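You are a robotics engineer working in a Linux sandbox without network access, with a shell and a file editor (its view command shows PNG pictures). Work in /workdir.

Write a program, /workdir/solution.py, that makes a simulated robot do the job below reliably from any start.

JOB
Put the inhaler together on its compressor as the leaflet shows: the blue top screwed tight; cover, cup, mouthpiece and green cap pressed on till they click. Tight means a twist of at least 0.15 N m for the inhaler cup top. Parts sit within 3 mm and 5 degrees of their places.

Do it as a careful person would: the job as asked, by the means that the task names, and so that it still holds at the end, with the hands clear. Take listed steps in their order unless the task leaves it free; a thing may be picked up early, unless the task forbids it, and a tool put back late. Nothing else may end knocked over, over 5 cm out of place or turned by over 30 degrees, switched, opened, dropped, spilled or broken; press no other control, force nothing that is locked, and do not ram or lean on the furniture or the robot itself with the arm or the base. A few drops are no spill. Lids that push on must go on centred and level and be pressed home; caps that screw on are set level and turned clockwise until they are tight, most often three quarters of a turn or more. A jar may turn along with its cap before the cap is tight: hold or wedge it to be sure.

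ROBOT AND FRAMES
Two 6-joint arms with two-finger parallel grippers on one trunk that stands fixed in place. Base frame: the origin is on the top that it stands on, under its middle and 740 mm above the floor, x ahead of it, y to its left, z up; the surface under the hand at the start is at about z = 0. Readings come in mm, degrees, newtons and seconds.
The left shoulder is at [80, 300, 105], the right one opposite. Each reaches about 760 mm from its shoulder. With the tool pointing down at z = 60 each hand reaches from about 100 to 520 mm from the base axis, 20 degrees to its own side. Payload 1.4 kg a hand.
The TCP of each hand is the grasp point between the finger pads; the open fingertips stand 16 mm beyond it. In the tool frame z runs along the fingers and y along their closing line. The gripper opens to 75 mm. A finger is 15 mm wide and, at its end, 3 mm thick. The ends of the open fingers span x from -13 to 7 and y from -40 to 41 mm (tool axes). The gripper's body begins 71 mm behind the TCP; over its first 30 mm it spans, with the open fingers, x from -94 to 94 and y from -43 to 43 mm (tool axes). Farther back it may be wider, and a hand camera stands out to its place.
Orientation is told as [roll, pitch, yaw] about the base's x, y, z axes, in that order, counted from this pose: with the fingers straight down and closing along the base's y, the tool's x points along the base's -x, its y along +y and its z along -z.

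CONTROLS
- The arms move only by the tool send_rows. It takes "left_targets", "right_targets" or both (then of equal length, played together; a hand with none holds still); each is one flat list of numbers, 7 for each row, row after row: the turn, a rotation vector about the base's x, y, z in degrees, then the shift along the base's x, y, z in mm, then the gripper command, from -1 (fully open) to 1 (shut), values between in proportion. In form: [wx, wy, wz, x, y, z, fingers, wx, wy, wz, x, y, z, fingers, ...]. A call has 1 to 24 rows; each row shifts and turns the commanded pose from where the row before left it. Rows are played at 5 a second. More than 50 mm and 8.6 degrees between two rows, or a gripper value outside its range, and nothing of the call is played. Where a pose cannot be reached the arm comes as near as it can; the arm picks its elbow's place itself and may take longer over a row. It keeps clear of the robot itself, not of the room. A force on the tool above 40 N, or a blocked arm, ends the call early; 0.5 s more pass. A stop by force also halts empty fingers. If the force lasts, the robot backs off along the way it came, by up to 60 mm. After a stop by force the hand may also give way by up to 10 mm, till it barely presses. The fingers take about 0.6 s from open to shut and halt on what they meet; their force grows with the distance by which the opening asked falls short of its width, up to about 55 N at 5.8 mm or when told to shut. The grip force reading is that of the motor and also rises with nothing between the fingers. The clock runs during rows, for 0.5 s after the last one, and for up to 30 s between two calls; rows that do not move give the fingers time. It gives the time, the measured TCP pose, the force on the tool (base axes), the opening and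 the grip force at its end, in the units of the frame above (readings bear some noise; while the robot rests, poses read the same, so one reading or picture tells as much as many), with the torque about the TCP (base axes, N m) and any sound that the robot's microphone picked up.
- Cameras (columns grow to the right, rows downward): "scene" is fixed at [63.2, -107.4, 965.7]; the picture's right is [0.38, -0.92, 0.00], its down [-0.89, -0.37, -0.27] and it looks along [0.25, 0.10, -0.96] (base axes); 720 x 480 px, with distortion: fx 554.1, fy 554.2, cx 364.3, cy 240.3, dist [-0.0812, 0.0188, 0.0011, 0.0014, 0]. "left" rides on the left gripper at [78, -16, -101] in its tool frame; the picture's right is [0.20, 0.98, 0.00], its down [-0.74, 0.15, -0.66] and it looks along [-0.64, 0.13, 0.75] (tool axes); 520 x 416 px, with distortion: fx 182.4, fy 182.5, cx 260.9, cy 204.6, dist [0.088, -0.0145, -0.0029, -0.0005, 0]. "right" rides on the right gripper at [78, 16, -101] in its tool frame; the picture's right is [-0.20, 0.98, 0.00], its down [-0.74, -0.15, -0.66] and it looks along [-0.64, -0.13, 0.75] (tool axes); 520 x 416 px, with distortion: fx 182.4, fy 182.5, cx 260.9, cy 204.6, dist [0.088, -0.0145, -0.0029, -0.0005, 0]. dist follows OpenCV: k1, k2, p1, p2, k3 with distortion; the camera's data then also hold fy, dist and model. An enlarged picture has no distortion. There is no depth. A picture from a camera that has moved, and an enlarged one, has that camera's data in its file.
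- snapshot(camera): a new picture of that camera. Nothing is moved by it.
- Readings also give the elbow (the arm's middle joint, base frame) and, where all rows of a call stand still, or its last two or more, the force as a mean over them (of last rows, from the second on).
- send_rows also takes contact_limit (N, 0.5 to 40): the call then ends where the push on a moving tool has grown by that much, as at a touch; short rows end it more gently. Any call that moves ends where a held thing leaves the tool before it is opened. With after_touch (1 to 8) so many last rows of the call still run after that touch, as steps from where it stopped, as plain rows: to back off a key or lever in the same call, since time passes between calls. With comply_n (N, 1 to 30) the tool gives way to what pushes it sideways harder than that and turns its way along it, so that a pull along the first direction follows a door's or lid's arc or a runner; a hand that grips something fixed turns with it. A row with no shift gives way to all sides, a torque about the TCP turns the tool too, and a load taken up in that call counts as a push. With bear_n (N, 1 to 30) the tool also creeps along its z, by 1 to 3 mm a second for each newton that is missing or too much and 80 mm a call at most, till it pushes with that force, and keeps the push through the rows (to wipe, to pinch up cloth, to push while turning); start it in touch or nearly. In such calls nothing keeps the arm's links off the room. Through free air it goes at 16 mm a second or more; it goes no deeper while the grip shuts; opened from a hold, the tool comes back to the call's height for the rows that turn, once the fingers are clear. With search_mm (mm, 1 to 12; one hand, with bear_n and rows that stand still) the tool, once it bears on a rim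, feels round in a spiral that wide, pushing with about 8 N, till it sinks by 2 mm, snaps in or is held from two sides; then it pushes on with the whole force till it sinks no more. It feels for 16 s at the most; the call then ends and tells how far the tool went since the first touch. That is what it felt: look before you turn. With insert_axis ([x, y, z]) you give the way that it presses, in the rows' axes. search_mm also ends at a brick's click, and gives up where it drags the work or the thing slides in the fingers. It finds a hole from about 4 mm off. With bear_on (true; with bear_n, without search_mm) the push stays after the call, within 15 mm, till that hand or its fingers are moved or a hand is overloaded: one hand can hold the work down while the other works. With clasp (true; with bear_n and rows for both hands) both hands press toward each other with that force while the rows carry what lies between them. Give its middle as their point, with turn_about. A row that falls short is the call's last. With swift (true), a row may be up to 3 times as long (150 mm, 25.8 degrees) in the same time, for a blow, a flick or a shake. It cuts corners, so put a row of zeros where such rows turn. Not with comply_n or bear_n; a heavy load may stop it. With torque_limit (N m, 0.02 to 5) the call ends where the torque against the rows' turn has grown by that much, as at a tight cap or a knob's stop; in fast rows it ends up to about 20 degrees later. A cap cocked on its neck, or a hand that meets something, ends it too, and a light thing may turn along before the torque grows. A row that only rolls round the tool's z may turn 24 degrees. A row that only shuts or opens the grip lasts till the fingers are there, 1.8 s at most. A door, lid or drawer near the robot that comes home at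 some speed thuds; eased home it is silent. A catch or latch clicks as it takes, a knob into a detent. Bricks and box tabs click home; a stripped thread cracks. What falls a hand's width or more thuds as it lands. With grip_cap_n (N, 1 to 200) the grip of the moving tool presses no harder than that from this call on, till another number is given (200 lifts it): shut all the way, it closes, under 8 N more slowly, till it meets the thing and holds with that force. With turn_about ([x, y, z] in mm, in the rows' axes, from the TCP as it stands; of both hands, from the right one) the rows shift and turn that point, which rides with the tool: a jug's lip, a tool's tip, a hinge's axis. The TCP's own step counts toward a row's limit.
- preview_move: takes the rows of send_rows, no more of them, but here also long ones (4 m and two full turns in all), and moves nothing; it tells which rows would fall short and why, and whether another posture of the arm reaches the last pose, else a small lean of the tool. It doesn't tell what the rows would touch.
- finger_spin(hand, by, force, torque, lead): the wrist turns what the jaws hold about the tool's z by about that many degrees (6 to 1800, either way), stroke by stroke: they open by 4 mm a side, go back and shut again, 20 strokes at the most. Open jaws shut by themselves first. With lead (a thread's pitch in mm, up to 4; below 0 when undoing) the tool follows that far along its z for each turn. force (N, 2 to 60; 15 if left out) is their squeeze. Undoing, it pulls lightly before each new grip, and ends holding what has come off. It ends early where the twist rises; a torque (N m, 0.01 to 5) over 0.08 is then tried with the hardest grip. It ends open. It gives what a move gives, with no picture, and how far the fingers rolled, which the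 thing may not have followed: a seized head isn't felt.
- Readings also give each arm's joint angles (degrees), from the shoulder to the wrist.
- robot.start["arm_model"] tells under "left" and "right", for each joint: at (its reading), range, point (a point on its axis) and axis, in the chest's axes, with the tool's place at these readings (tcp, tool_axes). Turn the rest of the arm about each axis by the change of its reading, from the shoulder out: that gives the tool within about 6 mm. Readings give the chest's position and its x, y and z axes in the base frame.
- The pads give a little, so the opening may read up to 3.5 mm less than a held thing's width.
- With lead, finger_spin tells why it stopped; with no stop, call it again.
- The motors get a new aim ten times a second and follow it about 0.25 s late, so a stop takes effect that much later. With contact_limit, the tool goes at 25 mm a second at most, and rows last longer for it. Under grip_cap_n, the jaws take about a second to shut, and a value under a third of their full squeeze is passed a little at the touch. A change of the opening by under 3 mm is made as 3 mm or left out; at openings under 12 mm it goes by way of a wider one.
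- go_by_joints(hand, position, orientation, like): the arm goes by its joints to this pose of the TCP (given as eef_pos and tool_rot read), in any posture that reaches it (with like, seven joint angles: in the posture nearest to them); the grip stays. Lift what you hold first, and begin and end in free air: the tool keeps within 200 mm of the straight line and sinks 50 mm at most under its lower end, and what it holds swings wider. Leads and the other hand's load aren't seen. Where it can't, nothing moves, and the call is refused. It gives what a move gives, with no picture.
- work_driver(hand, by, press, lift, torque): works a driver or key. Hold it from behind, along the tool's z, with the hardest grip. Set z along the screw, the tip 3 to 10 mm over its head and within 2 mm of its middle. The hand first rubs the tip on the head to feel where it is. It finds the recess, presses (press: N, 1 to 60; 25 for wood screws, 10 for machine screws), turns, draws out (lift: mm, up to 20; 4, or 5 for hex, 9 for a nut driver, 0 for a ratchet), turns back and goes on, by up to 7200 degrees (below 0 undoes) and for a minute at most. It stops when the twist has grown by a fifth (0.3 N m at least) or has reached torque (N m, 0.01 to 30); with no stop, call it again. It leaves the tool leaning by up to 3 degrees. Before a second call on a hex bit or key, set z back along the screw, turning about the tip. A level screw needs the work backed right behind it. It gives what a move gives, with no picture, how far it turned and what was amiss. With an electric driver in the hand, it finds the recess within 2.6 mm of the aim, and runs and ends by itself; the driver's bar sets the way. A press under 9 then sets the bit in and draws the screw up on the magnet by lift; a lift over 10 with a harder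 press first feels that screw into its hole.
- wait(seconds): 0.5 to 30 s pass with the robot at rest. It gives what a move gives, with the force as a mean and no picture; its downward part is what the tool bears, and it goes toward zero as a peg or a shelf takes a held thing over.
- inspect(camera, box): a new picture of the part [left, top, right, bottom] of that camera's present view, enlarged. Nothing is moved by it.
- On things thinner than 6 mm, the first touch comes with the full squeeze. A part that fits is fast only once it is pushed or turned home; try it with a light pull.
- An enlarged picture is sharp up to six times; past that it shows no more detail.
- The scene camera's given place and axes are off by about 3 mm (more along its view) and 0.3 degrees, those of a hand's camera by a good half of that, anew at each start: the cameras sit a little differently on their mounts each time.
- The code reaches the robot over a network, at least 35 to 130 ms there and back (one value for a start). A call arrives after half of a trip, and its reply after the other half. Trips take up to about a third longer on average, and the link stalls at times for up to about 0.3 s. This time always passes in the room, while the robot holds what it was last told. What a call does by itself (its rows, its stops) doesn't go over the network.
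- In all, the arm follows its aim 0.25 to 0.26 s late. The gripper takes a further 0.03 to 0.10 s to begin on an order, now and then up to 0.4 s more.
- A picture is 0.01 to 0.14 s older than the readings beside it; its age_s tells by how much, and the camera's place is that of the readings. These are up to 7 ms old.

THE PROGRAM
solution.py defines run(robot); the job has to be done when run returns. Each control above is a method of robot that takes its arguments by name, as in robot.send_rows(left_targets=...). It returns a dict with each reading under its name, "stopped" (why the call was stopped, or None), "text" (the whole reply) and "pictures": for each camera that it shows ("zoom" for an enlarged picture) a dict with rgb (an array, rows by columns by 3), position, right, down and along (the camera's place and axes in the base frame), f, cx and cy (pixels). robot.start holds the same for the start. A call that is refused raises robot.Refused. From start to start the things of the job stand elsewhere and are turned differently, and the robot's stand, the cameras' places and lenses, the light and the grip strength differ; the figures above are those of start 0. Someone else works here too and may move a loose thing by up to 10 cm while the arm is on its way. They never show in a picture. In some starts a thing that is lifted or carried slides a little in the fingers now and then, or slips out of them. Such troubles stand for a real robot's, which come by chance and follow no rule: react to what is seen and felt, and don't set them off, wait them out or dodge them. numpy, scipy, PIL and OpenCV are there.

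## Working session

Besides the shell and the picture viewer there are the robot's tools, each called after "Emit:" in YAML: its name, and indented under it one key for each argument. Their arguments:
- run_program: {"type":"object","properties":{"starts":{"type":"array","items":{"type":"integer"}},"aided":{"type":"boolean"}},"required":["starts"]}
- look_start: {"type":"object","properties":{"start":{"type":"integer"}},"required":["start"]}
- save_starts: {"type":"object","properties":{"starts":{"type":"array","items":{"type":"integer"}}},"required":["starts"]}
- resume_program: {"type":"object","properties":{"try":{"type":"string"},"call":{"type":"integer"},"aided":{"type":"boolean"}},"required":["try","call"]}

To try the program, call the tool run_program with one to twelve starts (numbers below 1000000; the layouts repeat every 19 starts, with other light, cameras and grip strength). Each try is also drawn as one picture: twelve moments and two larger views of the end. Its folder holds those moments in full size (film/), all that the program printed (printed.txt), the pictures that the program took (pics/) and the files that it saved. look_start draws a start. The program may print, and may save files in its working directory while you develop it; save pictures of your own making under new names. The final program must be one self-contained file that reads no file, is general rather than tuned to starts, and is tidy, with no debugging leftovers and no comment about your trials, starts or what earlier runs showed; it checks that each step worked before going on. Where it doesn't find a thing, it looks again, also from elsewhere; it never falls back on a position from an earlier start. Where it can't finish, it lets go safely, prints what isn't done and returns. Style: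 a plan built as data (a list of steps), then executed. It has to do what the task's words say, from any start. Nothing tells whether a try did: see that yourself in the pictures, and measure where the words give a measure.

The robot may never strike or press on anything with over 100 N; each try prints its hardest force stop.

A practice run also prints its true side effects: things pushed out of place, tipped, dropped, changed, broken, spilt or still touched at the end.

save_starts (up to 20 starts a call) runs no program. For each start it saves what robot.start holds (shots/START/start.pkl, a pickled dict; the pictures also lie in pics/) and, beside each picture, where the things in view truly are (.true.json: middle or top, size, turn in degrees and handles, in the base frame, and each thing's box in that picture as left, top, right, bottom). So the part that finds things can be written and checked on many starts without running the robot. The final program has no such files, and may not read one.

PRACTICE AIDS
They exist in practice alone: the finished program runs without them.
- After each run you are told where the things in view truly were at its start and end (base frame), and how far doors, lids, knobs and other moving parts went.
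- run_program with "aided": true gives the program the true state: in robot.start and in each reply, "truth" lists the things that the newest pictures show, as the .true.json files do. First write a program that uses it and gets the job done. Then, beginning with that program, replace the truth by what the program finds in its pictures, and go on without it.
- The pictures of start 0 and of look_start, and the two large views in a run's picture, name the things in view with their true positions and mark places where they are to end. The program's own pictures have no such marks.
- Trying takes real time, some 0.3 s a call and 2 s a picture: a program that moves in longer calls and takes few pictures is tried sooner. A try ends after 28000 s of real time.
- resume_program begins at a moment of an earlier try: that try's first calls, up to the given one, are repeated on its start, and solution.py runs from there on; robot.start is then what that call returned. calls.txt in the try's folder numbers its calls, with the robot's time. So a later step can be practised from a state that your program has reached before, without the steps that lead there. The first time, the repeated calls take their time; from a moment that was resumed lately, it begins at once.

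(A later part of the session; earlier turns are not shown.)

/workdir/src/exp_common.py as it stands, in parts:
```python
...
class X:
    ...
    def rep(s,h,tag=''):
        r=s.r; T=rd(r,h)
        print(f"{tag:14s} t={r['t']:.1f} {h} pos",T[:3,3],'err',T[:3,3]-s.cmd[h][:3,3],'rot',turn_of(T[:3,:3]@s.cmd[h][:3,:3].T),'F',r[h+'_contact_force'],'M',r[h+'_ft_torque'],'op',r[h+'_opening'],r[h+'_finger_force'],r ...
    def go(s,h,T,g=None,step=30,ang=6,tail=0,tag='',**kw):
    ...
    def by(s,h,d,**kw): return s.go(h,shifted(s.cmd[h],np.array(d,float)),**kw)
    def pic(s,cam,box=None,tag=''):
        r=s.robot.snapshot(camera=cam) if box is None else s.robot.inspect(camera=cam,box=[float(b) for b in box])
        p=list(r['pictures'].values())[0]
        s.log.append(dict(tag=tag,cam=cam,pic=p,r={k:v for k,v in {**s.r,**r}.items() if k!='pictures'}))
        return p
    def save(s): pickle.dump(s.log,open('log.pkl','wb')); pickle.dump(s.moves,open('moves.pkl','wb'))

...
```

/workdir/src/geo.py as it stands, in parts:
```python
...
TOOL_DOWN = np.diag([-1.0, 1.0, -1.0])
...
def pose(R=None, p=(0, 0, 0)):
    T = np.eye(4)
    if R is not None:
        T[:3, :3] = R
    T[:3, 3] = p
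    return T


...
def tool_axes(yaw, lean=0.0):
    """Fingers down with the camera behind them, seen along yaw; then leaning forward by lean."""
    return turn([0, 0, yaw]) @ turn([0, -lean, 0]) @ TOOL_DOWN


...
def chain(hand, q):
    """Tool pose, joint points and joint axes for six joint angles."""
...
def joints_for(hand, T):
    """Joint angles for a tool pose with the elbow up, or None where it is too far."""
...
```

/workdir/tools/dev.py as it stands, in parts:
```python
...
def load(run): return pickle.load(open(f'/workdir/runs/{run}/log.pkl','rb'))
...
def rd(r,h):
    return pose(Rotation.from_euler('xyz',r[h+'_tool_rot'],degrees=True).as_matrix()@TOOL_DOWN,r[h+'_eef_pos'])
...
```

View /workdir/start0/pics/000_scene.png

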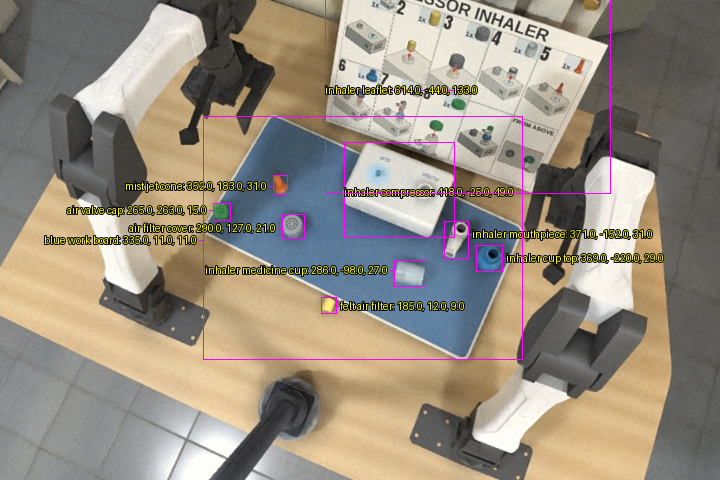

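```bash
cd /workdir && cat src/e3.py; cat tools/t3.py tools/t4.py tools/t5.py; python3 - <<'E'
import pickle
m=pickle.load(open('runs/006_start3/moves.pkl','rb'))
print(len(m)); print(m[3]['r'].keys()); print({k:v for k,v in m[3]['r'].items() if k!='truth'})
E
```

```text
def run(robot):
    x=X(robot)
    park={h:pose(tool_axes(70*s,10),(130,490*s,150)) for h,s in SIDE.items()}
    for h in SIDE: x.by(h,[-60,0,20]); x.go(h,park[h])
    v=View(x.pic('scene'))
    for h,s in SIDE.items():
        x.go(h,pose(tool_axes(0,20),(300,300*s,200)))
        if h=='left':
          p=np.array([250,-130,330.]); sight=unit(v.eye-p-[0,70,0]); z=unit(np.cross(sight,[1,0,0])*-1); 
          for k,R in enumerate((axes(z,-sight),axes(z,np.cross(z,sight)),axes(z,-np.cross(z,sight)))):
            T=pose(R,p); print(joints_for(h,T))
            if joint_room(h,T)<1: continue
            x.go(h,T,tail=3)
            x.pic('scene',box(v.project(apply(T,[-10,0,-80])),2.2,720,480),tag=f'v{k}')
            x.pic('scene',box(v.project(apply(T,[-10,0,-25])),5,720,480),tag=f'v{k}')
        T0=pose(tool_axes(-45*s,35),(330,10*s,170)); x.go(h,T0,tail=3)
        q0=joints_for(h,T0)
        for j in range(6):
            amp=[.4,.4,.4,1,1,1][j]
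            for k in (1,2,3,4,5,4,3,2,1,0,-1,-2,-3,-4,-3,-2,-1,0):
                q=q0.copy(); q[j]+=amp*k
                x.go(h,chain(h,q)[0],tail=2); x.moves[-1]['j']=j
                if k in(5,-4): x.pic(h,tag=f'j{j}')
        x.go(h,pose(tool_axes(0,20),(300,300*s,200)))
        x.go(h,park[h],g=-1)
    x.save()
exec(open('tools/dev.py').read())
L=load('006_start3'); ims=[]
for i,ax in ((1,(1,2)),(3,(0,2)),(5,(0,2))):
    l=L[i]; T=rd(l['r'],'left'); v=View(l['pic']); print(apply(inv(T),v.eye))
    ims.append(ortho(v,T,ax,(-110,110,-230,30),2.3,off=-40 if i==1 else 0,gain=1.8))
ims2=[]
for i,ax,off in ((2,(1,2),-5),(4,(0,2),-38),(6,(0,2),38)):
    l=L[i]; T=rd(l['r'],'left'); v=View(l['pic'])
    off*=np.sign(apply(inv(T),v.eye)[1])*np.sign(off) if i>2 else 1
    ims2.append(ortho(v,T,ax,(-85,25,-80,25) if i>2 else (-20,90,-80,25),4.6,off=off,gain=1.8,grid=10))
cv2.imwrite('pics/a.png',np.vstack([np.hstack(ims)[:,:1518],np.hstack(ims2)[:,:1518]]))
M=pickle.load(open('runs/006_start3/moves.pkl','rb'))
def jac(h,q):
    T,P,A=chain(h,q); return np.vstack([np.cross(A,T[:3,3]-P).T/1000,A.T])
for h in SIDE:
    E=[];TAU=[]
    for j in range(6):
        ms=[m for m in M if m['h']==h and m.get('j')==j]
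        e=np.array([joints_for(h,m['cmd'])-joints_for(h,rd(m['r'],h)) for m in ms])
        print(h,j,e[:,j].round(2))
        for m,ee in zip(ms,e):
            q=joints_for(h,rd(m['r'],h)); E.append(ee); TAU.append(jac(h,q).T@np.r_[m['r'][h+'_mean force'],m['r'][h+'_ft_torque']])
    E=np.radians(E);TAU=np.array(TAU)
    for j in range(6):
        k=np.polyfit(E[:,j],TAU[:,j],1); print('  K',j,k,np.std(TAU[:,j]-np.polyval(k,E[:,j])).round(3))
exec(open('tools/dev.py').read())
M=pickle.load(open('runs/006_start3/moves.pkl','rb'))
def jac(h,q):
    T,P,A=chain(h,q); return np.vstack([np.cross(A,T[:3,3]-P).T/1000,A.T])
for m in M[:12]: print(m['h'],gap(m['cmd'],rd(m['r'],m['h'])),m['r']['stopped'],joints_for(m['h'],m['cmd']),m['r'][m['h']+'_joint angles'])
for h in ['right']:
    E=[];TAU=[]
    for j in range(6):
        ms=[m for m in M if m['h']==h and m.get('j')==j]
        e=np.array([joints_for(h,m['cmd'])-joints_for(h,rd(m['r'],h)) for m in ms])
        print(h,j,e[:,j].round(2))
        for m,ee in zip(ms,e):
            q=joints_for(h,rd(m['r'],h)); E.append(ee); TAU.append(jac(h,q).T@np.r_[m['r'].get(h+'_mean force',m['r'][h+'_contact_force']),m['r'][h+'_ft_torque']])
    E=np.radians(E);TAU=np.array(TAU)
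    for j in range(6):
        k=np.polyfit(E[:,j],TAU[:,j],1); print('  K',j,k,np.std(TAU[:,j]-np.polyval(k,E[:,j])).round(3))
    print(np.degrees(E[:18]).round(2).T)
exec(open('tools/dev.py').read())
s=17;L=load(f'004_start{s}'); b=truth0(s,'board'); c=truth0(s,'compr')
B=pose(turn([0,0,b['yaw']]),b['centre'][:2]+[0]); C=pose(turn([0,0,c['yaw']]),c['centre'][:2]+[0])
v=View(L[0]['pic'])
f=fit([(v,BOARD,B,1)],motions_of(np.eye(3)*5,np.eye(3)*[.3,.3,1]),B[:3,3]); E=inv(f.move)
z=View(L[1]['pic']); z.T=E@z.T
ims=[ortho(z,C,(0,1),(-95,95,-70,65),4,off=76,grid=10)]
for i,ax,off,rng in ((10,(0,2),-55,(-95,95,0,90)),(38,(1,2),85,(-65,65,0,90)),(46,(0,2),-55,(-95,95,0,90))):
    v=View(L[i-1]['pic']); tcp=(v.T@inv(MOUNT0[L[i]['cam']]))[:3,3]
    body=Block((-85,-55,8),(85,55,76),8)
    f=fit([(v,BOARD,B,1),(v,body,C,1)],motions_of(np.eye(3)*3,np.eye(3)*2),tcp,searches=3); v.T=inv(f.move)@v.T
    print(f.support,apply(f.move,tcp)-tcp)
    ims.append(ortho(v,C,ax,rng,4,off=off,grid=10))
sheet(ims,2,'pics/a.png')
231
dict_keys(['stopped', 't', 'left_eef_pos', 'left_tool_rot', 'left_contact_force', 'left_ft_torque', 'left_opening', 'left_finger_force', 'left_joint angles', 'left_elbow', 'right_eef_pos', 'right_tool_rot', 'right_contact_force', 'right_ft_torque', 'right_opening', 'right_finger_force', 'right_joint angles', 'right_elbow', "right joints allow a turn about the tool's z of", 'chest position', 'chest axes'])
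{'stopped': None, 't': 8.5, 'left_eef_pos': [127.2, 485.2, 148.6], 'left_tool_rot': [0.4, -9.1, 69.8], 'left_contact_force': [-0.7, -4.0, -2.7], 'left_ft_torque': [0.0, 0.01, 0.03], 'left_opening': 74.9, 'left_finger_force': 0.1, 'left_joint angles': [-69.7, -14.9, 0.0, 111.2, 74.6, 90.5, 0.1], 'left_elbow': [43.0, 254.9, 360.1], 'right_eef_pos': [125.0, -483.5, 147.6], 'right_tool_rot': [-0.8, -8.7, -70.3], 'right_contact_force': [-1.1, 2.9, -2.4], 'right_ft_torque': [0.04, 0.02, -0.07], 'right_opening': 74.9, 'right_finger_force': 0.0, 'right_joint angles': [-69.9, -15.0, 0.0, 111.5, 74.8, 90.9, 0.5], 'right_elbow': [42.9, -254.1, 359.9], "right joints allow a turn about the tool's z of": [130.0, -130.0], 'chest position': [-0.0, 0.1, 104.9], 'chest axes': [[1.0, 0.0, 0.0], [0.0, 1.0, 0.0], [0.0, 0.0, 1.0]]}
```

```bash
cd /workdir && cat > tools/t6.py <<'E'
exec(open('tools/dev.py').read())
M=pickle.load(open('runs/006_start3/moves.pkl','rb'))
def jac(h,q):
    T,P,A=chain(h,q); return np.vstack([np.cross(A,T[:3,3]-P).T/1000,A.T])
h='right'
for j in (0,1,2,3):
    ms=[m for m in M if m['h']==h and m.get('j')==j]
    print('joint',j)
    for m in ms:
        q=joints_for(h,rd(m['r'],h)); qc=joints_for(h,m['cmd'])
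        F=m['r'].get(h+'_mean force',m['r'][h+'_contact_force'])
        print(round(qc[j],2),round(q[j],2),(qc-q).round(2),(jac(h,q).T@np.r_[F,m['r'][h+'_ft_torque']]).round(2),F)
E
python3 tools/t6.py
```

```text
joint 0
47.81 47.35 [ 0.46  1.02 -0.94 -1.19 -0.21 -0.39] [-0.29  0.77  1.87  1.3   0.12 -0.05] [-2.41, -3.71, -2.71]
48.21 47.8 [ 0.41  0.83 -0.71 -1.13 -0.18 -0.35] [-0.41  0.67  1.93  1.43  0.16  0.01] [-2.68, -4.25, -2.48]
48.61 48.21 [ 0.39  0.79 -0.61 -1.09 -0.2  -0.36] [-0.17  0.59  1.5   1.09  0.04 -0.01] [-2.08, -2.94, -1.97]
49.01 48.39 [ 0.62  0.79 -0.64 -1.06 -0.18 -0.34] [-0.34  0.71  1.75  1.18  0.14  0.01] [-2.22, -3.57, -2.67]
49.41 49.08 [ 0.32  0.77 -0.58 -0.99 -0.18 -0.33] [-0.31  0.36  1.16  0.91  0.12 -0.01] [-1.5, -2.84, -1.29]
49.01 48.86 [ 0.14  0.71 -0.55 -0.97 -0.12 -0.23] [0.   0.7  1.74 1.21 0.   0.04] [-2.86, -3.03, -2.54]
48.61 48.76 [-0.15  0.69 -0.5  -1.   -0.11 -0.23] [ 0.17  0.68  1.86  1.34 -0.09  0.08] [-3.54, -3.09, -2.53]
48.21 48.37 [-0.16  0.65 -0.42 -1.04 -0.06 -0.15] [ 0.24  0.56  1.45  1.04 -0.12  0.05] [-2.89, -2.2, -2.0]
47.81 47.94 [-0.14  0.65 -0.41 -1.04 -0.11 -0.22] [ 0.24  0.5   1.29  0.94 -0.06  0.05] [-2.7, -1.8, -1.72]
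47.41 47.56 [-0.15  0.66 -0.43 -0.93 -0.12 -0.23] [ 0.29  0.39  1.01  0.74 -0.14  0.01] [-2.17, -1.36, -1.33]
47.01 47.28 [-0.28  0.69 -0.51 -0.89 -0.23 -0.25] [ 0.19  0.34  0.8   0.59 -0.05  0.03] [-1.68, -0.95, -1.03]
46.61 46.84 [-0.23  0.7  -0.46 -0.95 -0.26 -0.29] [ 0.3   0.27  0.79  0.62 -0.14  0.05] [-1.99, -0.95, -0.89]
46.21 46.32 [-0.11  0.63 -0.4  -0.93 -0.2  -0.19] [ 0.33  0.19  0.8   0.66 -0.12  0.1 ] [-2.43, -1.0, -0.81]
45.81 45.99 [-0.18  0.58 -0.33 -0.96 -0.23 -0.25] [ 0.27  0.17  0.79  0.65 -0.1   0.08] [-2.29, -1.14, -0.78]
46.21 46.05 [ 0.15  0.6  -0.32 -0.98 -0.22 -0.22] [ 0.06  0.19  0.69  0.56 -0.03  0.03] [-1.51, -1.22, -0.69]
46.61 46.3 [ 0.31  0.58 -0.3  -0.99 -0.24 -0.26] [-0.07  0.33  0.94  0.69  0.04 -0.  ] [-1.59, -1.82, -1.25]
47.01 46.4 [ 0.61  0.56 -0.26 -1.01 -0.18 -0.18] [-0.22  0.35  0.88  0.67  0.1   0.03] [-1.17, -1.79, -1.04]
47.41 46.95 [ 0.46  0.66 -0.41 -0.86 -0.22 -0.21] [-0.2   0.34  0.99  0.75  0.09  0.01] [-1.48, -2.14, -1.21]
joint 1
5.5 4.64 [ 0.36  0.86 -0.3  -0.58 -0.22 -0.21] [-0.19 -0.1   0.41  0.43  0.07 -0.04] [-0.95, -1.77, -0.14]
5.9 4.88 [ 0.37  1.02 -0.3  -0.53 -0.21 -0.21] [-0.21  0.02  0.55  0.55  0.11  0.01] [-1.09, -1.76, -0.18]
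6.3 5.53 [ 0.37  0.77 -0.24 -0.63 -0.23 -0.14] [-0.22  0.42  1.24  0.9   0.08  0.01] [-1.91, -2.73, -1.63]
6.7 5.56 [ 0.42  1.14 -0.24 -0.61 -0.1  -0.1 ] [-0.1   0.06  0.57  0.55  0.03  0.02] [-1.18, -1.56, -0.23]
7.1 6.39 [ 0.35  0.72 -0.3  -0.53 -0.21 -0.17] [-0.12  0.42  1.38  1.04  0.03  0.01] [-2.45, -2.96, -1.61]
6.7 6.4 [ 0.37  0.3  -0.25 -0.56 -0.2  -0.16] [-0.18  0.34  0.6   0.37  0.08  0.05] [-0.56, -1.01, -1.01]
6.3 6.4 [ 0.37 -0.1  -0.21 -0.6  -0.2  -0.16] [-0.12  0.48  0.86  0.5   0.06  0.03] [-0.99, -1.3, -1.54]
5.9 6.32 [ 0.36 -0.42 -0.29 -0.5  -0.2  -0.16] [-0.16  0.34  0.2   0.    0.05  0.  ] [0.59, 0.06, -0.75]
5.5 6.34 [ 0.33 -0.84 -0.18 -0.59 -0.22 -0.19] [-0.09  0.72  0.89  0.4   0.    0.06] [-0.51, -0.7, -2.02]
5.1 6.24 [ 0.36 -1.14 -0.21 -0.55 -0.11 -0.16] [-0.15  0.31 -0.31 -0.44  0.09 -0.  ] [1.81, 1.47, -0.36]
4.7 6.25 [ 0.36 -1.54 -0.14 -0.62 -0.11 -0.16] [-0.1   0.72  0.45 -0.02  0.04  0.01] [0.73, 0.46, -1.83]
4.3 5.45 [ 0.35 -1.15 -0.21 -0.55 -0.14 -0.15] [-0.3   0.37 -0.01 -0.19  0.13  0.04] [1.37, 0.6, -0.59]
3.9 5.38 [ 0.34 -1.48 -0.25 -0.47 -0.16 -0.16] [-0.27  0.81  0.64  0.09  0.12 -0.02] [0.79, -0.13, -2.16]
3.5 4.81 [ 0.32 -1.31 -0.24 -0.45 -0.15 -0.24] [-0.16  0.68  0.32 -0.09  0.09  0.01] [1.06, 0.68, -1.55]
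3.9 4.82 [ 0.31 -0.91 -0.22 -0.47 -0.09 -0.16] [-0.21  0.24 -0.43 -0.52  0.1   0.02] [2.04, 1.59, -0.11]
4.3 4.81 [ 0.31 -0.51 -0.24 -0.45 -0.09 -0.16] [-0.15  0.02 -0.41 -0.39  0.05  0.07] [1.29, 1.07, 0.23]
4.7 4.93 [ 0.31 -0.23 -0.07 -0.6  -0.09 -0.16] [-0.16  0.56  0.88  0.48  0.07  0.  ] [-0.72, -1.23, -1.75]
5.1 4.86 [ 0.3   0.24 -0.19 -0.45 -0.1  -0.17] [0.02 0.14 0.19 0.14 0.   0.04] [-0.26, -0.05, -0.24]
joint 2
93.58 93.27 [ 0.22  0.16  0.31 -0.58 -0.24 -0.25] [-0.08 -0.06 -0.06 -0.01  0.03 -0.01] [0.16, -0.13, 0.18]
93.98 93.38 [ 0.27  0.17  0.61 -0.58 -0.15 -0.12] [-0.14 -0.64 -1.22 -0.74  0.07  0.  ] [1.85, 1.53, 2.15]
94.38 93.78 [ 0.23  0.26  0.6  -0.46 -0.17 -0.16] [-0.05 -0.3  -0.46 -0.22  0.02 -0.  ] [0.58, 0.43, 1.03]
94.78 94.07 [ 0.29  0.23  0.71 -0.45 -0.12 -0.12] [-0.01 -0.71 -1.03 -0.5  -0.01  0.06] [0.87, 1.07, 2.22]
95.18 94.39 [ 0.22  0.15  0.8  -0.56 -0.19 -0.1 ] [-0.26 -0.65 -1.09 -0.59  0.12  0.01] [1.68, 0.96, 2.13]
94.78 94.39 [ 0.22  0.15  0.4  -0.56 -0.19 -0.1 ] [-0.21 -0.34 -0.38 -0.11  0.08 -0.03] [0.59, -0.2, 1.1]
94.38 94.37 [ 0.26  0.15  0.01 -0.46 -0.13 -0.15] [ 0.02 -0.13 -0.35 -0.22  0.01  0.02] [0.53, 0.76, 0.62]
93.98 94.35 [ 0.27  0.15 -0.37 -0.48 -0.06 -0.06] [-0.2   0.36  0.62  0.36  0.12  0.  ] [-0.46, -1.06, -1.12]
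93.58 94.44 [ 0.24  0.22 -0.86 -0.37 -0.14 -0.16] [-0.06  0.18  0.23  0.12  0.01  0.06] [-0.15, -0.19, -0.44]
93.18 94.33 [ 0.25  0.15 -1.14 -0.42 -0.14 -0.16] [-0.12  0.76  1.26  0.72  0.03  0.03] [-1.26, -1.69, -2.31]
92.78 93.68 [ 0.27  0.12 -0.9  -0.43 -0.14 -0.13] [0.   0.67 1.47 0.96 0.02 0.03] [-2.31, -2.25, -2.3]
92.38 93.4 [ 0.33  0.22 -1.01 -0.41 -0.08 -0.15] [-0.02  0.71  1.49  0.97  0.01 -0.  ] [-2.15, -2.33, -2.4]
91.98 92.58 [ 0.22  0.23 -0.6  -0.33 -0.18 -0.22] [-0.02  0.75  1.54  0.96  0.    0.04] [-2.25, -2.33, -2.67]
91.58 92.49 [ 0.22  0.2  -0.91 -0.4  -0.12 -0.13] [-0.14  0.85  1.61  0.99  0.07 -0.03] [-1.89, -2.54, -2.84]
91.98 92.43 [ 0.23  0.17 -0.45 -0.43 -0.17 -0.21] [-0.03  0.56  0.96  0.56 -0.    0.05] [-1.19, -1.18, -1.78]
92.38 92.46 [ 0.25  0.17 -0.07 -0.4  -0.16 -0.19] [-0.07 -0.13 -0.35 -0.23  0.03  0.03] [0.69, 0.61, 0.6]
92.78 92.5 [ 0.27  0.19  0.28 -0.38 -0.15 -0.18] [-0.04 -0.11 -0.05  0.05  0.03  0.02] [-0.14, -0.14, 0.36]
93.18 92.54 [ 0.22  0.21  0.64 -0.35 -0.12 -0.13] [-0.04 -0.35 -0.42 -0.21  0.02  0.03] [0.26, 0.25, 0.89]
joint 3
47.74 47.19 [ 0.27  0.16  0.69  0.55 -0.09 -0.09] [-0.05 -0.53 -0.78 -0.44  0.05  0.03] [0.76, 0.79, 1.48]
48.74 48.0 [ 0.24  0.15  0.61  0.74 -0.12 -0.06] [-0.16 -0.47 -0.88 -0.6   0.05  0.05] [1.35, 1.03, 1.3]
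49.74 48.88 [ 0.23  0.26  0.27  0.86 -0.13 -0.01] [-0.17 -0.33 -0.83 -0.58  0.06  0.07] [1.54, 1.28, 1.21]
50.74 49.81 [ 0.21  0.16  0.4   0.93 -0.21 -0.05] [-0.08 -0.33 -0.55 -0.35  0.03 -0.  ] [0.78, 0.52, 0.9]
51.74 50.96 [ 0.16  0.18  0.33  0.78 -0.24 -0.03] [-0.08 -0.3  -0.39 -0.2   0.01 -0.05] [0.51, 0.06, 0.81]
50.74 50.96 [ 0.14  0.18  0.33 -0.22 -0.25 -0.05] [-0.3  -0.4  -0.67 -0.35  0.14 -0.06] [1.39, 0.25, 1.37]
49.74 50.99 [ 0.1   0.11  0.43 -1.25 -0.32 -0.17] [-0.16 -0.06  0.08  0.14  0.07 -0.03] [-0.04, -0.69, 0.18]
48.74 49.85 [ 0.16  0.14  0.37 -1.12 -0.13 -0.1 ] [-0.18  0.1   0.3   0.28  0.1   0.01] [-0.28, -0.79, -0.16]
47.74 49.05 [ 0.18  0.17  0.34 -1.32 -0.2  -0.14] [-0.06  0.05  0.37  0.37  0.05 -0.03] [-0.75, -1.02, -0.13]
46.74 47.53 [ 0.25  0.19  0.3  -0.8  -0.08 -0.13] [-0.08 -0.37 -0.33 -0.03  0.07 -0.02] [0.1, -0.16, 1.2]
45.74 46.42 [ 0.19  0.14  0.34 -0.68 -0.15 -0.15] [-0.07 -0.41 -0.62 -0.29  0.03  0.04] [0.72, 0.64, 1.43]
44.74 45.79 [ 0.17  0.15  0.3  -1.06 -0.08 -0.15] [-0.01 -0.3  -0.28 -0.04  0.03  0.02] [-0.05, 0.06, 0.96]
43.74 44.74 [ 0.26  0.11  0.39 -1.   -0.09 -0.21] [-0.06 -0.17 -0.22 -0.06  0.02  0.06] [0.18, 0.19, 0.68]
42.74 43.6 [ 0.2   0.14  0.32 -0.86 -0.07 -0.22] [-0.12 -0.43 -0.63 -0.28  0.06  0.02] [0.75, 0.52, 1.47]
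43.74 43.6 [ 0.15  0.14  0.32  0.14 -0.14 -0.19] [-0.02 -0.54 -0.95 -0.58  0.01  0.01] [1.17, 1.21, 1.64]
44.74 43.87 [ 0.24  0.18  0.26  0.87 -0.07 -0.12] [ 0.04 -0.22 -0.42 -0.29 -0.01  0.04] [0.43, 0.7, 0.59]
45.74 44.84 [ 0.25  0.2   0.2   0.9  -0.13 -0.14] [-0.05 -0.02 -0.1  -0.11  0.03  0.06] [0.17, 0.25, -0.01]
46.74 45.96 [ 0.25  0.16  0.26  0.77 -0.13 -0.09] [-0.01 -0.16 -0.21 -0.16  0.    0.04] [0.09, 0.2, 0.23]
```

```bash
cd /workdir && python3 - <<'E'
import json
for o in json.load(open('shots/3/pics/000_scene.true.json'))['things']: print(o['name'],o['centre'],o['yaw'],o['tilt'])
E
cat > src/e4.py <<'E'
def jac(h,q):
    T,P,A=chain(h,q); return np.vstack([np.cross(A,T[:3,3]-P).T/1000,A.T])
def rpy(T): return [float(v) for v in Rotation.from_matrix(T[:3,:3]@TOOL_DOWN.T).as_euler('xyz',degrees=True)]
def run(robot):
    x=X(robot); h='right'
    x.by(h,[-60,0,20],g=1)
    for name,lean,yaw in (('down',0,0),('lean',35,0),('side',35,50)):
        T0=pose(tool_axes(yaw,lean),(430,-330,50)); 
        x.r=robot.go_by_joints(hand=h,position=[float(v) for v in T0[:3,3]],orientation=rpy(T0)); x.cmd[h]=T0; x.rep(h,'gbj'); print(x.r['text'][:300])
        x.go(h,T0,tail=3,tag='rest')
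        x.by(h,[0,0,-30],step=5,tail=3,tag='down'); x.pic(h,tag='free')
        for k in range(8):
            x.by(h,[0,0,-4],tail=3,tag=f'{name}{k}')
            if x.r['right_contact_force'][2]>22 or x.r['stopped']: break
        x.pic(h,tag='load')
        x.go(h,T0,tail=3,tag='up')
        x.by(h,[0,0,-30],step=5,tail=3,tag='down')
        for n in (10,20):
            x.go(h,x.cmd[h],tail=10,tag=f'bear{n}',bear_n=n,insert_axis=[0,0,-1]) if name!='side' else x.go(h,x.cmd[h],tail=10,tag=f'bear{n}',bear_n=n,insert_axis=[0,0,-1],search_mm=3)
            print(x.r['text'][:330])
        x.go(h,x.cmd[h],tail=3,tag='after')
        x.by(h,[0,0,40],tail=3,tag='up')
    x.save()
E
cat src/geo.py src/vision.py src/exp_common.py src/e4.py > solution.py
```

```text
inhaler compressor [339.0, -90.0, 49.0] -90.0 0
felt air filter [226.0, 105.0, 19.0] -16.0 0
mist jet cone [437.0, -48.0, 31.0] 152.0 0
air filter cover [225.0, -162.0, 21.0] -70.0 0
inhaler medicine cup [216.0, -48.0, 27.0] -64.0 90
inhaler cup top [437.0, -353.0, 29.0] 173.0 0
inhaler mouthpiece [442.0, -280.0, 20.0] 113.0 90
air valve cap [116.0, 164.0, 7.0] 158.0 0
blue work board [339.0, -90.0, 11.0] -90.0 0
inhaler leaflet [602.0, -31.0, 133.0] -88.0 0
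```

Emit:
run_program:
  starts: [3]

```text
start 3: the program ran to its end; ended at 116 s after 58 calls; force stops 0; side effects: none; picture: runs/007_start3/film.png
truly, at the start (base frame, mm): inhaler compressor middle [339.0, -90.0, 49.0], turned -90.0 degrees; felt air filter middle [226.0, 105.0, 19.0], turned -16.0 degrees; mist jet cone middle [437.0, -48.0, 31.0], turned 152.0 degrees; air filter cover middle [225.0, -162.0, 21.0], turned -70.0 degrees; inhaler medicine cup middle [216.0, -48.0, 27.0], turned -64.0 degrees; inhaler cup top middle [437.0, -353.0, 29.0], turned 173.0 degrees; inhaler mouthpiece middle [442.0, -280.0, 20.0], turned 113.0 degrees; air valve cap middle [116.0, 164.0, 7.0], turned 158.0 degrees; blue work board middle [339.0, -90.0, 11.0], turned -90.0 degrees; inhaler leaflet middle [602.0, -31.0, 133.0], turned -88.0 degrees
truly, at the end (base frame, mm): inhaler compressor middle [340.0, -90.0, 49.0], turned -90.0 degrees; felt air filter middle [226.0, 105.0, 19.0], turned -16.0 degrees; mist jet cone middle [437.0, -48.0, 31.0], turned 152.0 degrees; air filter cover middle [226.0, -162.0, 21.0], turned -70.0 degrees; inhaler medicine cup middle [220.0, -47.0, 27.0], turned 24.0 degrees; inhaler cup top middle [439.0, -366.0, 27.0], turned 170.0 degrees; inhaler mouthpiece middle [444.0, -280.0, 21.0], turned 110.0 degrees; air valve cap middle [116.0, 164.0, 7.0], turned 158.0 degrees; blue work board middle [340.0, -90.0, 11.0], turned -90.0 degrees; inhaler leaflet middle [602.0, -31.0, 133.0], turned -88.0 degrees
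 [ 432.5 -330.8   21.1] err [ 2.5 -0.8 13.1] rot [-0.32 -0.69 -0.52] F [-0.3, -0.3, 6.6] M [-0.03, 0.07, -0.04] op 0.0 45.1 
side3          t=68.8 right pos [ 432.7 -330.    20.6] err [ 2.7  0.  16.6] rot [ 0.09 -0.82 -0.4 ] F [-0.8, -1.1, 9.8] M [-0.03, 0.09, 0.02] op 0.0 45.3 
side4          t=70.2 right pos [ 432.6 -329.6   20.2] err [ 2.6  0.4 20.2] rot [ 0.58 -1.02 -0.39] F [-2.7, -2.6, 12.1] M [-0.02, 0.1, 0.03] op 0.0 45.7 
side5          t=71.5 right pos [ 432.7 -329.6   20. ] err [ 2.7  0.4 24. ] rot [ 0.94 -1.21 -0.43] F [-3.7, -1.7, 14.4] M [-0.04, 0.09, 0.04] op 0.0 45.2 
side6          t=72.9 right pos [ 432.7 -329.7   19.7] err [ 2.7  0.3 27.7] rot [ 1.24 -1.47 -0.53] F [-4.4, -2.9, 16.7] M [-0.02, 0.07, 0.08] op 0.0 45.6 
side7          t=74.2 right pos [ 432.6 -329.6   19.8] err [ 2.6  0.4 31.8] rot [ 1.45 -1.85 -0.55] F [-6.1, -3.7, 17.9] M [-0.06, 0.06, 0.04] op 0.0 45.3 
up             t=76.1 right pos [ 427.3 -330.2   40.6] err [-2.7 -0.2 -9.4] rot [ 1.02  1.18 -0.61] F [0.8, -0.3, -3.1] M [0.06, -0.05, -0.01] op 0.0 45.5 
down           t=78.4 right pos [ 431.3 -331.2   28.8] err [ 1.3 -1.2  8.8] rot [ 0.48 -0.83 -0.63] F [0.3, -0.5, 2.1] M [0.07, 0.06, -0.03] op 0.0 45.6 
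bear10         t=96.2 right pos [ 431.4 -331.6   20.2] err [ 1.4 -1.6  0.2] rot [ 1.36 -1.8  -1.15] F [-3.5, -1.7, 9.5] M [0.01, 0.04, 0.06] op 0.0 45.2 
t: 96.2
left_eef_pos: [397.2, 294.2, 114.6]
left_tool_rot: [-0.7, 0.7, 0.2]
left_contact_force: [-0.1, 0.1, 0.0]
left_mean force: [0.05, -0.02, 0.01]
left_ft_torque: [-0.02, -0.03, 0.0]
left_opening: 74.9
left_finger_force: 0.0
left_joint angles: [0.6, 25.2, 0.0, 76.3, 79.3, 89.3, 0.8]
left_elbow: [192.0, 299.0, 343.9]
right_eef
bear20         t=113.0 right pos [ 431.4 -332.2   19.5] err [ 1.4 -2.2 -0.5] rot [ 2.02 -3.53  0.02] F [-2.9, -0.9, 9.3] M [0.03, 0.0, 0.08] op 0.0 44.9 
t: 113.0
left_eef_pos: [397.2, 294.2, 114.6]
left_tool_rot: [-0.7, 0.7, 0.2]
left_contact_force: [-1.2, -0.2, 0.4]
left_mean force: [0.01, -0.03, 0.02]
left_ft_torque: [0.01, 0.0, -0.01]
left_opening: 74.9
left_finger_force: 0.1
left_joint angles: [0.6, 25.2, 0.0, 76.3, 79.3, 89.3, 0.8]
left_elbow: [192.0, 299.0, 343.9]
right_ee
after          t=114.3 right pos [ 431.5 -332.2   19.5] err [ 1.5 -2.2 -0.5] rot [ 1.98 -3.41 -0.32] F [-2.7, -1.8, 10.3] M [0.06, -0.02, 0.08] op 0.0 45.7 
up             t=115.9 right pos [ 418.6 -332.    29.4] err [-11.4  -2.  -30.6] rot [ 0.94  1.24 -0.51] F [-0.6, 0.6, -1.9] M [0.05, -0.06, -0.02] op 0.0 45.5
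```

```bash
cd /workdir && sed -i 's/(430,-330,50)/(330,-270,60)/; s/; print(x.r\[.text.\]\[:300\])//; s/print(x.r\[.text.\]\[:330\])/print(x.r["text"][x.r["text"].find("chest axes"):][60:500])/' src/e4.py && cat src/geo.py src/vision.py src/exp_common.py src/e4.py > solution.py && cat runs/007_start3/calls.txt | cut -c1-150 | head -8
```

```text
1 1.2 s send_rows
2 2.2 s go_by_joints
3 3.5 s send_rows
4 5.9 s send_rows
5 6.0 s snapshot
6 7.3 s send_rows
7 8.7 s send_rows
8 10.1 s send_rows
```

Emit:
run_program:
  starts: [3]

```text
start 3: the program ran to its end; ended at 116 s after 58 calls; force stops 0; side effects: none; picture: runs/008_start3/film.png
truly, at the start (base frame, mm): inhaler compressor middle [339.0, -90.0, 49.0], turned -90.0 degrees; felt air filter middle [226.0, 105.0, 19.0], turned -16.0 degrees; mist jet cone middle [437.0, -48.0, 31.0], turned 152.0 degrees; air filter cover middle [225.0, -162.0, 21.0], turned -70.0 degrees; inhaler medicine cup middle [216.0, -48.0, 27.0], turned -64.0 degrees; inhaler cup top middle [437.0, -353.0, 29.0], turned 173.0 degrees; inhaler mouthpiece middle [442.0, -280.0, 20.0], turned 113.0 degrees; air valve cap middle [116.0, 164.0, 7.0], turned 158.0 degrees; blue work board middle [339.0, -90.0, 11.0], turned -90.0 degrees; inhaler leaflet middle [602.0, -31.0, 133.0], turned -88.0 degrees
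truly, at the end (base frame, mm): inhaler compressor middle [340.0, -90.0, 49.0], turned -90.0 degrees; felt air filter middle [226.0, 105.0, 19.0], turned -16.0 degrees; mist jet cone middle [437.0, -48.0, 31.0], turned 152.0 degrees; air filter cover middle [225.0, -162.0, 21.0], turned -70.0 degrees; inhaler medicine cup middle [220.0, -47.0, 27.0], turned 24.0 degrees; inhaler cup top middle [438.0, -353.0, 29.0], turned 173.0 degrees; inhaler mouthpiece middle [443.0, -280.0, 21.0], turned 110.0 degrees; air valve cap middle [116.0, 164.0, 7.0], turned 158.0 degrees; blue work board middle [340.0, -90.0, 11.0], turned -90.0 degrees; inhaler leaflet middle [602.0, -31.0, 133.0], turned -88.0 degrees
pos [ 327.1 -270.1   57.1] err [-2.9 -0.1 -2.9] rot [-0.41  0.13 -0.41] F [-4.0, 2.1, -2.1] M [-0.05, -0.04, -0.07] op 0.0 45.3 
down           t=63.1 right pos [ 331.6 -270.2   34.5] err [ 1.6 -0.2  4.5] rot [-0.49 -0.12 -0.39] F [-0.1, -0.8, 2.3] M [-0.02, 0.06, -0.04] op 0.0 45.4 
side0          t=64.5 right pos [ 331.5 -270.5   30.6] err [ 1.5 -0.5  4.6] rot [-0.44 -0.06 -0.33] F [0.6, 0.4, 2.1] M [-0.02, 0.1, -0.06] op 0.0 45.3 
side1          t=65.9 right pos [ 332.  -270.7   26.9] err [ 2.  -0.7  4.9] rot [-0.49 -0.12 -0.39] F [0.5, 1.5, 2.1] M [-0.04, 0.07, -0.08] op 0.0 44.9 
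side2          t=67.3 right pos [ 332.6 -270.7   23.3] err [ 2.6 -0.7  5.3] rot [-0.42 -0.19 -0.39] F [0.0, 0.6, 1.9] M [-0.02, 0.08, -0.08] op 0.0 45.8 
side3          t=68.6 right pos [ 332.5 -270.6   20.9] err [ 2.5 -0.6  6.9] rot [-0.47 -0.25 -0.44] F [-0.9, 0.2, 6.3] M [-0.03, 0.07, -0.01] op 0.0 45.2 
side4          t=70.0 right pos [ 332.5 -270.5   20.6] err [ 2.5 -0.5 10.6] rot [-0.26 -0.31 -0.39] F [-2.5, -1.5, 9.9] M [-0.03, 0.1, -0.02] op 0.0 45.2 
side5          t=71.4 right pos [ 332.5 -270.1   20.4] err [ 2.5 -0.1 14.4] rot [ 0.33 -0.39 -0.46] F [-4.5, -2.0, 13.8] M [-0.06, 0.07, 0.03] op 0.0 45.0 
side6          t=72.7 right pos [ 332.7 -269.6   20.1] err [ 2.7  0.4 18.1] rot [ 0.61 -0.52 -0.4 ] F [-4.9, -3.2, 18.4] M [-0.09, 0.05, 0.04] op 0.0 45.0 
side7          t=74.1 right pos [ 332.7 -269.7   19.7] err [ 2.7  0.3 21.7] rot [ 1.02 -0.65 -0.48] F [-7.4, -3.9, 21.2] M [-0.08, 0.1, 0.08] op 0.0 44.5 
up             t=75.9 right pos [ 328.8 -270.2   55.4] err [-1.2 -0.2 -4.6] rot [ 0.77  0.74 -0.55] F [0.2, -0.1, -2.8] M [0.06, -0.05, -0.01] op 0.0 45.5 
down           t=78.3 right pos [ 331.5 -270.4   35.8] err [ 1.5 -0.4  5.8] rot [ 0.64 -0.33 -0.58] F [0.7, -0.9, 2.2] M [0.06, 0.07, -0.03] op 0.0 45.6 
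bear10         t=96.2 right pos [ 330.8 -270.5   20.2] err [ 0.8 -0.5 -9.8] rot [ 1.04 -1.72 -0.47] F [-5.0, -1.8, 11.0] M [0.0, 0.02, -0.04] op 0.0 45.2 
01, 0.0001, 1.0]]
bear20         t=113.0 right pos [ 330.8 -270.7   19.8] err [  0.8  -0.7 -10.2] rot [ 1.34 -3.09 -0.33] F [-4.8, -3.2, 10.6] M [0.0, 0.01, 0.07] op 0.0 45.0 
01, 0.0001, 1.0]]
after          t=114.4 right pos [ 330.8 -270.7   19.8] err [  0.8  -0.7 -10.2] rot [ 1.38 -3.03 -0.47] F [-5.8, -3.5, 11.2] M [0.0, -0.01, 0.05] op 0.0 45.4 
up             t=115.9 right pos [ 318.5 -270.3   39. ] err [-11.5  -0.3 -31. ] rot [ 0.71  0.68 -0.41] F [0.2, -0.8, -1.7] M [0.06, -0.04, 0.05] op 0.0 45.1
```

```bash
cd /workdir && cat > tools/t6.py <<'E'
exec(open('tools/dev.py').read())
M=pickle.load(open('runs/008_start3/moves.pkl','rb'))
def jac(h,q):
    T,P,A=chain(h,q); return np.vstack([np.cross(A,T[:3,3]-P).T/1000,A.T])
h='right'
for m in M[1:]:
    T=rd(m['r'],h);q=joints_for(h,T); qc=joints_for(h,m['cmd'])
    F=np.array(m['r'].get(h+'_mean force',m['r'][h+'_contact_force']))
    print(f"{m['tag']:7s}",T[:3,3],(qc-q).round(2),-(jac(h,q).T@np.r_[F,m['r'][h+'_ft_torque']]).round(2),F.round(1))
E
python3 tools/t6.py; grep -v "^left\|^right" runs/008_start3/printed.txt | grep -v "right pos" | head
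```

```text
rest    [ 330.8 -270.8   60. ] [ 0.37 -0.77  0.8  -0.7   0.46  0.57] [ 0.2   0.33  1.06  0.65 -0.11  0.05] [ 3.1 -0.5  0.9]
down    [ 332.3 -270.1   36.3] [ 0.26  0.69  0.79 -0.74  0.44  0.46] [ 0.2   0.42  0.31 -0.1  -0.1   0.05] [ 0.  -0.8  1.7]
down0   [ 332.7 -270.1   32.3] [ 0.26  0.72  0.77 -0.65  0.43  0.46] [ 0.05  0.44  0.29 -0.15  0.    0.09] [-0.1 -0.4  1.9]
down1   [ 332.4 -270.    28.4] [ 0.24  0.81  0.69 -0.66  0.43  0.44] [ 0.16  0.45  0.41 -0.02 -0.11  0.08] [ 0.3 -0.7  1.7]
down2   [ 333. -270.   24.] [ 0.25  0.59  0.86 -0.71  0.44  0.45] [ 0.16  0.44  0.32 -0.14 -0.04  0.06] [ 0.1 -0.7  2. ]
down3   [ 333.2 -270.    23.3] [ 0.25  0.95  1.24 -1.35  0.43  0.45] [ 0.12  1.08  0.9  -0.14 -0.01  0.05] [ 0.4 -0.5  4.3]
down4   [ 333.2 -270.2   23. ] [ 0.29  1.3   1.71 -2.17  0.43  0.49] [0.1  2.13 2.07 0.01 0.01 0.03] [ 1.8 -0.2  8.1]
down5   [ 333.2 -270.    22.9] [ 0.25  1.68  2.21 -3.05  0.43  0.45] [ 0.16  3.02  2.86 -0.01 -0.01 -0.  ] [ 2.2 -0.3 11.4]
down6   [ 333.3 -269.9   22.7] [ 0.22  2.04  2.7  -3.9   0.43  0.52] [ 0.22  4.04  3.79 -0.04 -0.01  0.  ] [ 2.8 -0.4 15.3]
down7   [ 333.3 -269.9   22.6] [ 0.21  2.63  2.96 -4.56  0.41  0.51] [ 0.21  4.58  4.16 -0.13 -0.02  0.04] [ 2.6 -0.5 17.4]
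up      [ 327.3 -270.8   53. ] [ 0.28 -0.91 -0.77  0.51  0.4   0.49] [-0.03 -0.43 -0.25  0.2   0.01  0.05] [ 0.3 -0.  -2. ]
down    [ 332.  -269.9   37.1] [ 0.2   0.9   0.74 -0.8   0.43  0.5 ] [ 0.17  0.42  0.3  -0.15 -0.07  0.06] [ 0.  -0.7  1.9]
bear10  [ 331.2 -270.    22.8] [ 0.17 -0.45 -1.13  2.01  0.36  0.47] [ 0.07  2.01  1.75 -0.19  0.02  0.06] [ 1.  -0.3  8. ]
bear20  [ 331.2 -270.    22.3] [ 0.16 -0.22 -1.49  2.44  0.34  0.46] [ 0.12  4.88  4.26 -0.36 -0.    0.05] [ 2.2 -0.4 19. ]
after   [ 331.2 -270.    22.3] [ 0.16 -0.22 -1.49  2.44  0.34  0.46] [ 0.24  5.39  4.6  -0.48 -0.03  0.02] [ 2.  -0.6 21. ]
up      [ 327.6 -270.2   29.3] [ 0.14 -2.62 -6.57  8.62  0.35  0.44] [ 0.05 -0.39 -0.86 -0.35 -0.05  0.08] [-2.1 -0.6 -1.3]
rest    [ 329.2 -270.9   61.5] [ 0.44 -0.23  0.77 -1.19  0.6   0.56] [ 0.21  0.31  0.73  0.34 -0.12  0.07] [ 1.3 -0.8  1.3]
down    [ 332.  -270.4   35.6] [ 0.42  0.35  1.06 -1.15  0.57  0.44] [ 0.34  0.5   0.61  0.09 -0.21  0.11] [-0.1 -1.5  2.4]
lean0   [ 331.7 -270.1   31.7] [ 0.33  0.47  1.02 -1.23  0.52  0.37] [ 0.28  0.48  0.62  0.12 -0.17  0.11] [ 0.  -1.3  2.3]
lean1   [ 331.  -270.1   27.1] [ 0.31  0.53  0.88 -1.25  0.52  0.35] [ 0.27  0.5   0.66  0.14 -0.18  0.14] [ 0.1 -1.3  2.3]
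lean2   [ 331.7 -269.8   24.3] [ 0.25  0.61  1.1  -1.45  0.47  0.31] [ 0.12  0.44  0.58  0.11 -0.11  0.08] [ 0.  -0.6  2.1]
lean3   [ 330.5 -270.    19.8] [ 0.23  0.74  0.99 -1.68  0.44  0.35] [ 0.05  0.71  0.77  0.08 -0.06  0.11] [-0.7 -0.6  3.5]
lean4   [ 330.6 -270.    19.5] [ 0.23  1.28  1.58 -2.82  0.45  0.36] [ 0.1   1.96  1.81  0.14 -0.13  0.09] [-3.1 -0.9  9.2]
lean5   [ 330.6 -270.1   18.9] [ 0.26  1.84  2.1  -3.89  0.46  0.38] [ 0.03  3.2   2.63 -0.04 -0.11  0.09] [-6.6 -1.  15.5]
lean6   [ 330.4 -270.2   17.9] [ 0.27  2.51  2.4  -4.76  0.45  0.39] [ 0.01  4.09  3.1  -0.2  -0.1   0.11] [-9.5 -1.4 19.9]
lean7   [ 329.9 -270.4   16.1] [ 0.31  3.01  2.7  -5.66  0.49  0.42] [-0.04  4.64  3.36 -0.28 -0.12  0.07] [-11.3  -1.2  22.7]
up      [ 328.7 -270.5   55.6] [ 0.27 -0.4  -0.6   0.53  0.42  0.35] [ 0.12 -0.45 -0.68 -0.15 -0.05  0.06] [-0.  -0.6 -2.2]
down    [ 330.6 -270.1   34.5] [ 0.25  0.49  0.74 -1.09  0.44  0.38] [ 0.1   0.47  0.66  0.18 -0.07  0.05] [ 0.2 -0.5  2. ]
bear10  [ 330.3 -270.    19.1] [ 0.22 -1.46 -1.79  3.31  0.44  0.35] [ 0.    1.98  1.69  0.02 -0.05  0.08] [-3.8 -0.6  9.5]
bear20  [ 329.4 -270.6   16.3] [ 0.27 -1.62 -2.41  4.07  0.37  0.39] [ 0.03  4.13  3.01 -0.3  -0.12  0.07] [-10.1  -1.3  20.5]
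after   [ 329.5 -270.6   16.3] [ 0.27 -1.64 -2.39  4.08  0.37  0.39] [ 0.01  4.25  3.14 -0.24 -0.14  0.1 ] [-10.1  -1.3  20.8]
up      [ 327.5 -270.5   35.5] [ 0.18 -2.78 -6.26  8.47  0.34  0.35] [ 0.31 -0.62 -0.88 -0.29 -0.19  0.12] [-0.  -1.4 -2.4]
rest    [ 327.1 -270.1   57.1] [-0.29  0.55 -1.03  0.62 -0.66 -0.55] [-0.55 -0.53 -1.5  -0.84  0.21 -0.19] [-3.3  2.  -1.7]
down    [ 331.6 -270.2   34.5] [-0.37  0.4   0.82 -0.81 -0.74 -0.57] [-0.24  0.52  0.6   0.07  0.23 -0.08] [-0.   1.   2.3]
side0   [ 331.5 -270.5   30.6] [-0.25  0.37  0.9  -0.99 -0.63 -0.42] [-0.22  0.49  0.57  0.03  0.23 -0.12] [-0.   1.   2.4]
side1   [ 332.  -270.7   26.9] [-0.25  0.38  0.96 -0.98 -0.69 -0.45] [-0.23  0.48  0.54  0.05  0.21 -0.11] [-0.   1.1  2.2]
side2   [ 332.6 -270.7   23.3] [-0.21  0.36  1.06 -1.   -0.6  -0.44] [-0.23  0.46  0.53  0.04  0.22 -0.12] [-0.   1.1  2.2]
side3   [ 332.5 -270.6   20.9] [-0.27  0.69  1.19 -1.35 -0.69 -0.55] [-0.07  1.14  1.08  0.04  0.22 -0.06] [-1.   0.2  5.2]
side4   [ 332.5 -270.5   20.6] [-0.14  1.2   1.68 -2.34 -0.43 -0.45] [ 0.22  2.17  1.96  0.02  0.24 -0.1 ] [-2.3 -1.   9.8]
side5   [ 332.5 -270.1   20.4] [ 0.16  1.72  2.1  -3.24  0.21 -0.47] [ 0.34  3.    2.44 -0.13  0.3  -0.08] [-4.3 -1.8 13.7]
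side6   [ 332.7 -269.6   20.1] [ 0.24  2.28  2.52 -4.11  0.53 -0.45] [ 0.69  3.98  3.38 -0.01  0.25 -0.04] [-5.2 -3.3 17.8]
side7   [ 332.7 -269.7   19.7] [ 0.54  2.89  2.84 -4.96  1.   -0.41] [ 0.81  4.63  3.53 -0.37  0.34 -0.09] [-7.7 -4.1 21.5]
up      [ 328.8 -270.2   55.4] [ 0.48 -0.65 -0.56  0.59  0.64 -0.38] [ 0.06 -0.47 -0.69 -0.18 -0.07 -0.01] [-0.5 -0.2 -2. ]
down    [ 331.5 -270.4   35.8] [ 0.44  0.6   0.72 -0.83  0.55 -0.44] [ 0.24  0.38  0.43  0.01 -0.01 -0.06] [-0.2 -0.8  1.9]
bear10  [ 330.8 -270.5   20.2] [ 0.84 -0.03 -3.2   4.93  1.22 -0.13] [ 0.43  2.05  1.63 -0.09  0.16 -0.1 ] [-3.4 -1.8  9.5]
bear20  [ 330.8 -270.7   19.8] [ 1.2   0.88 -4.53  6.54  1.79  0.18] [ 0.23  2.14  1.73 -0.05  0.29 -0.02] [-3.6 -1.5  9.9]
after   [ 330.8 -270.7   19.8] [ 1.21  0.87 -4.52  6.56  1.77  0.02] [ 0.56  2.21  1.4  -0.36  0.12 -0.04] [-5.4 -2.8 10.7]
up      [ 318.5 -270.3   39. ] [ 0.69 -0.28 -7.15  6.69  0.72  0.01] [ 0.09 -0.48 -0.62 -0.1  -0.12  0.05] [-0.1 -0.6 -2.2]
01, 0.0001, 1.0]]
02, 0.0002, 1.0]]
01, 0.0001, 1.0]]
02, 0.0002, 1.0]]
01, 0.0001, 1.0]]
01, 0.0001, 1.0]]
```

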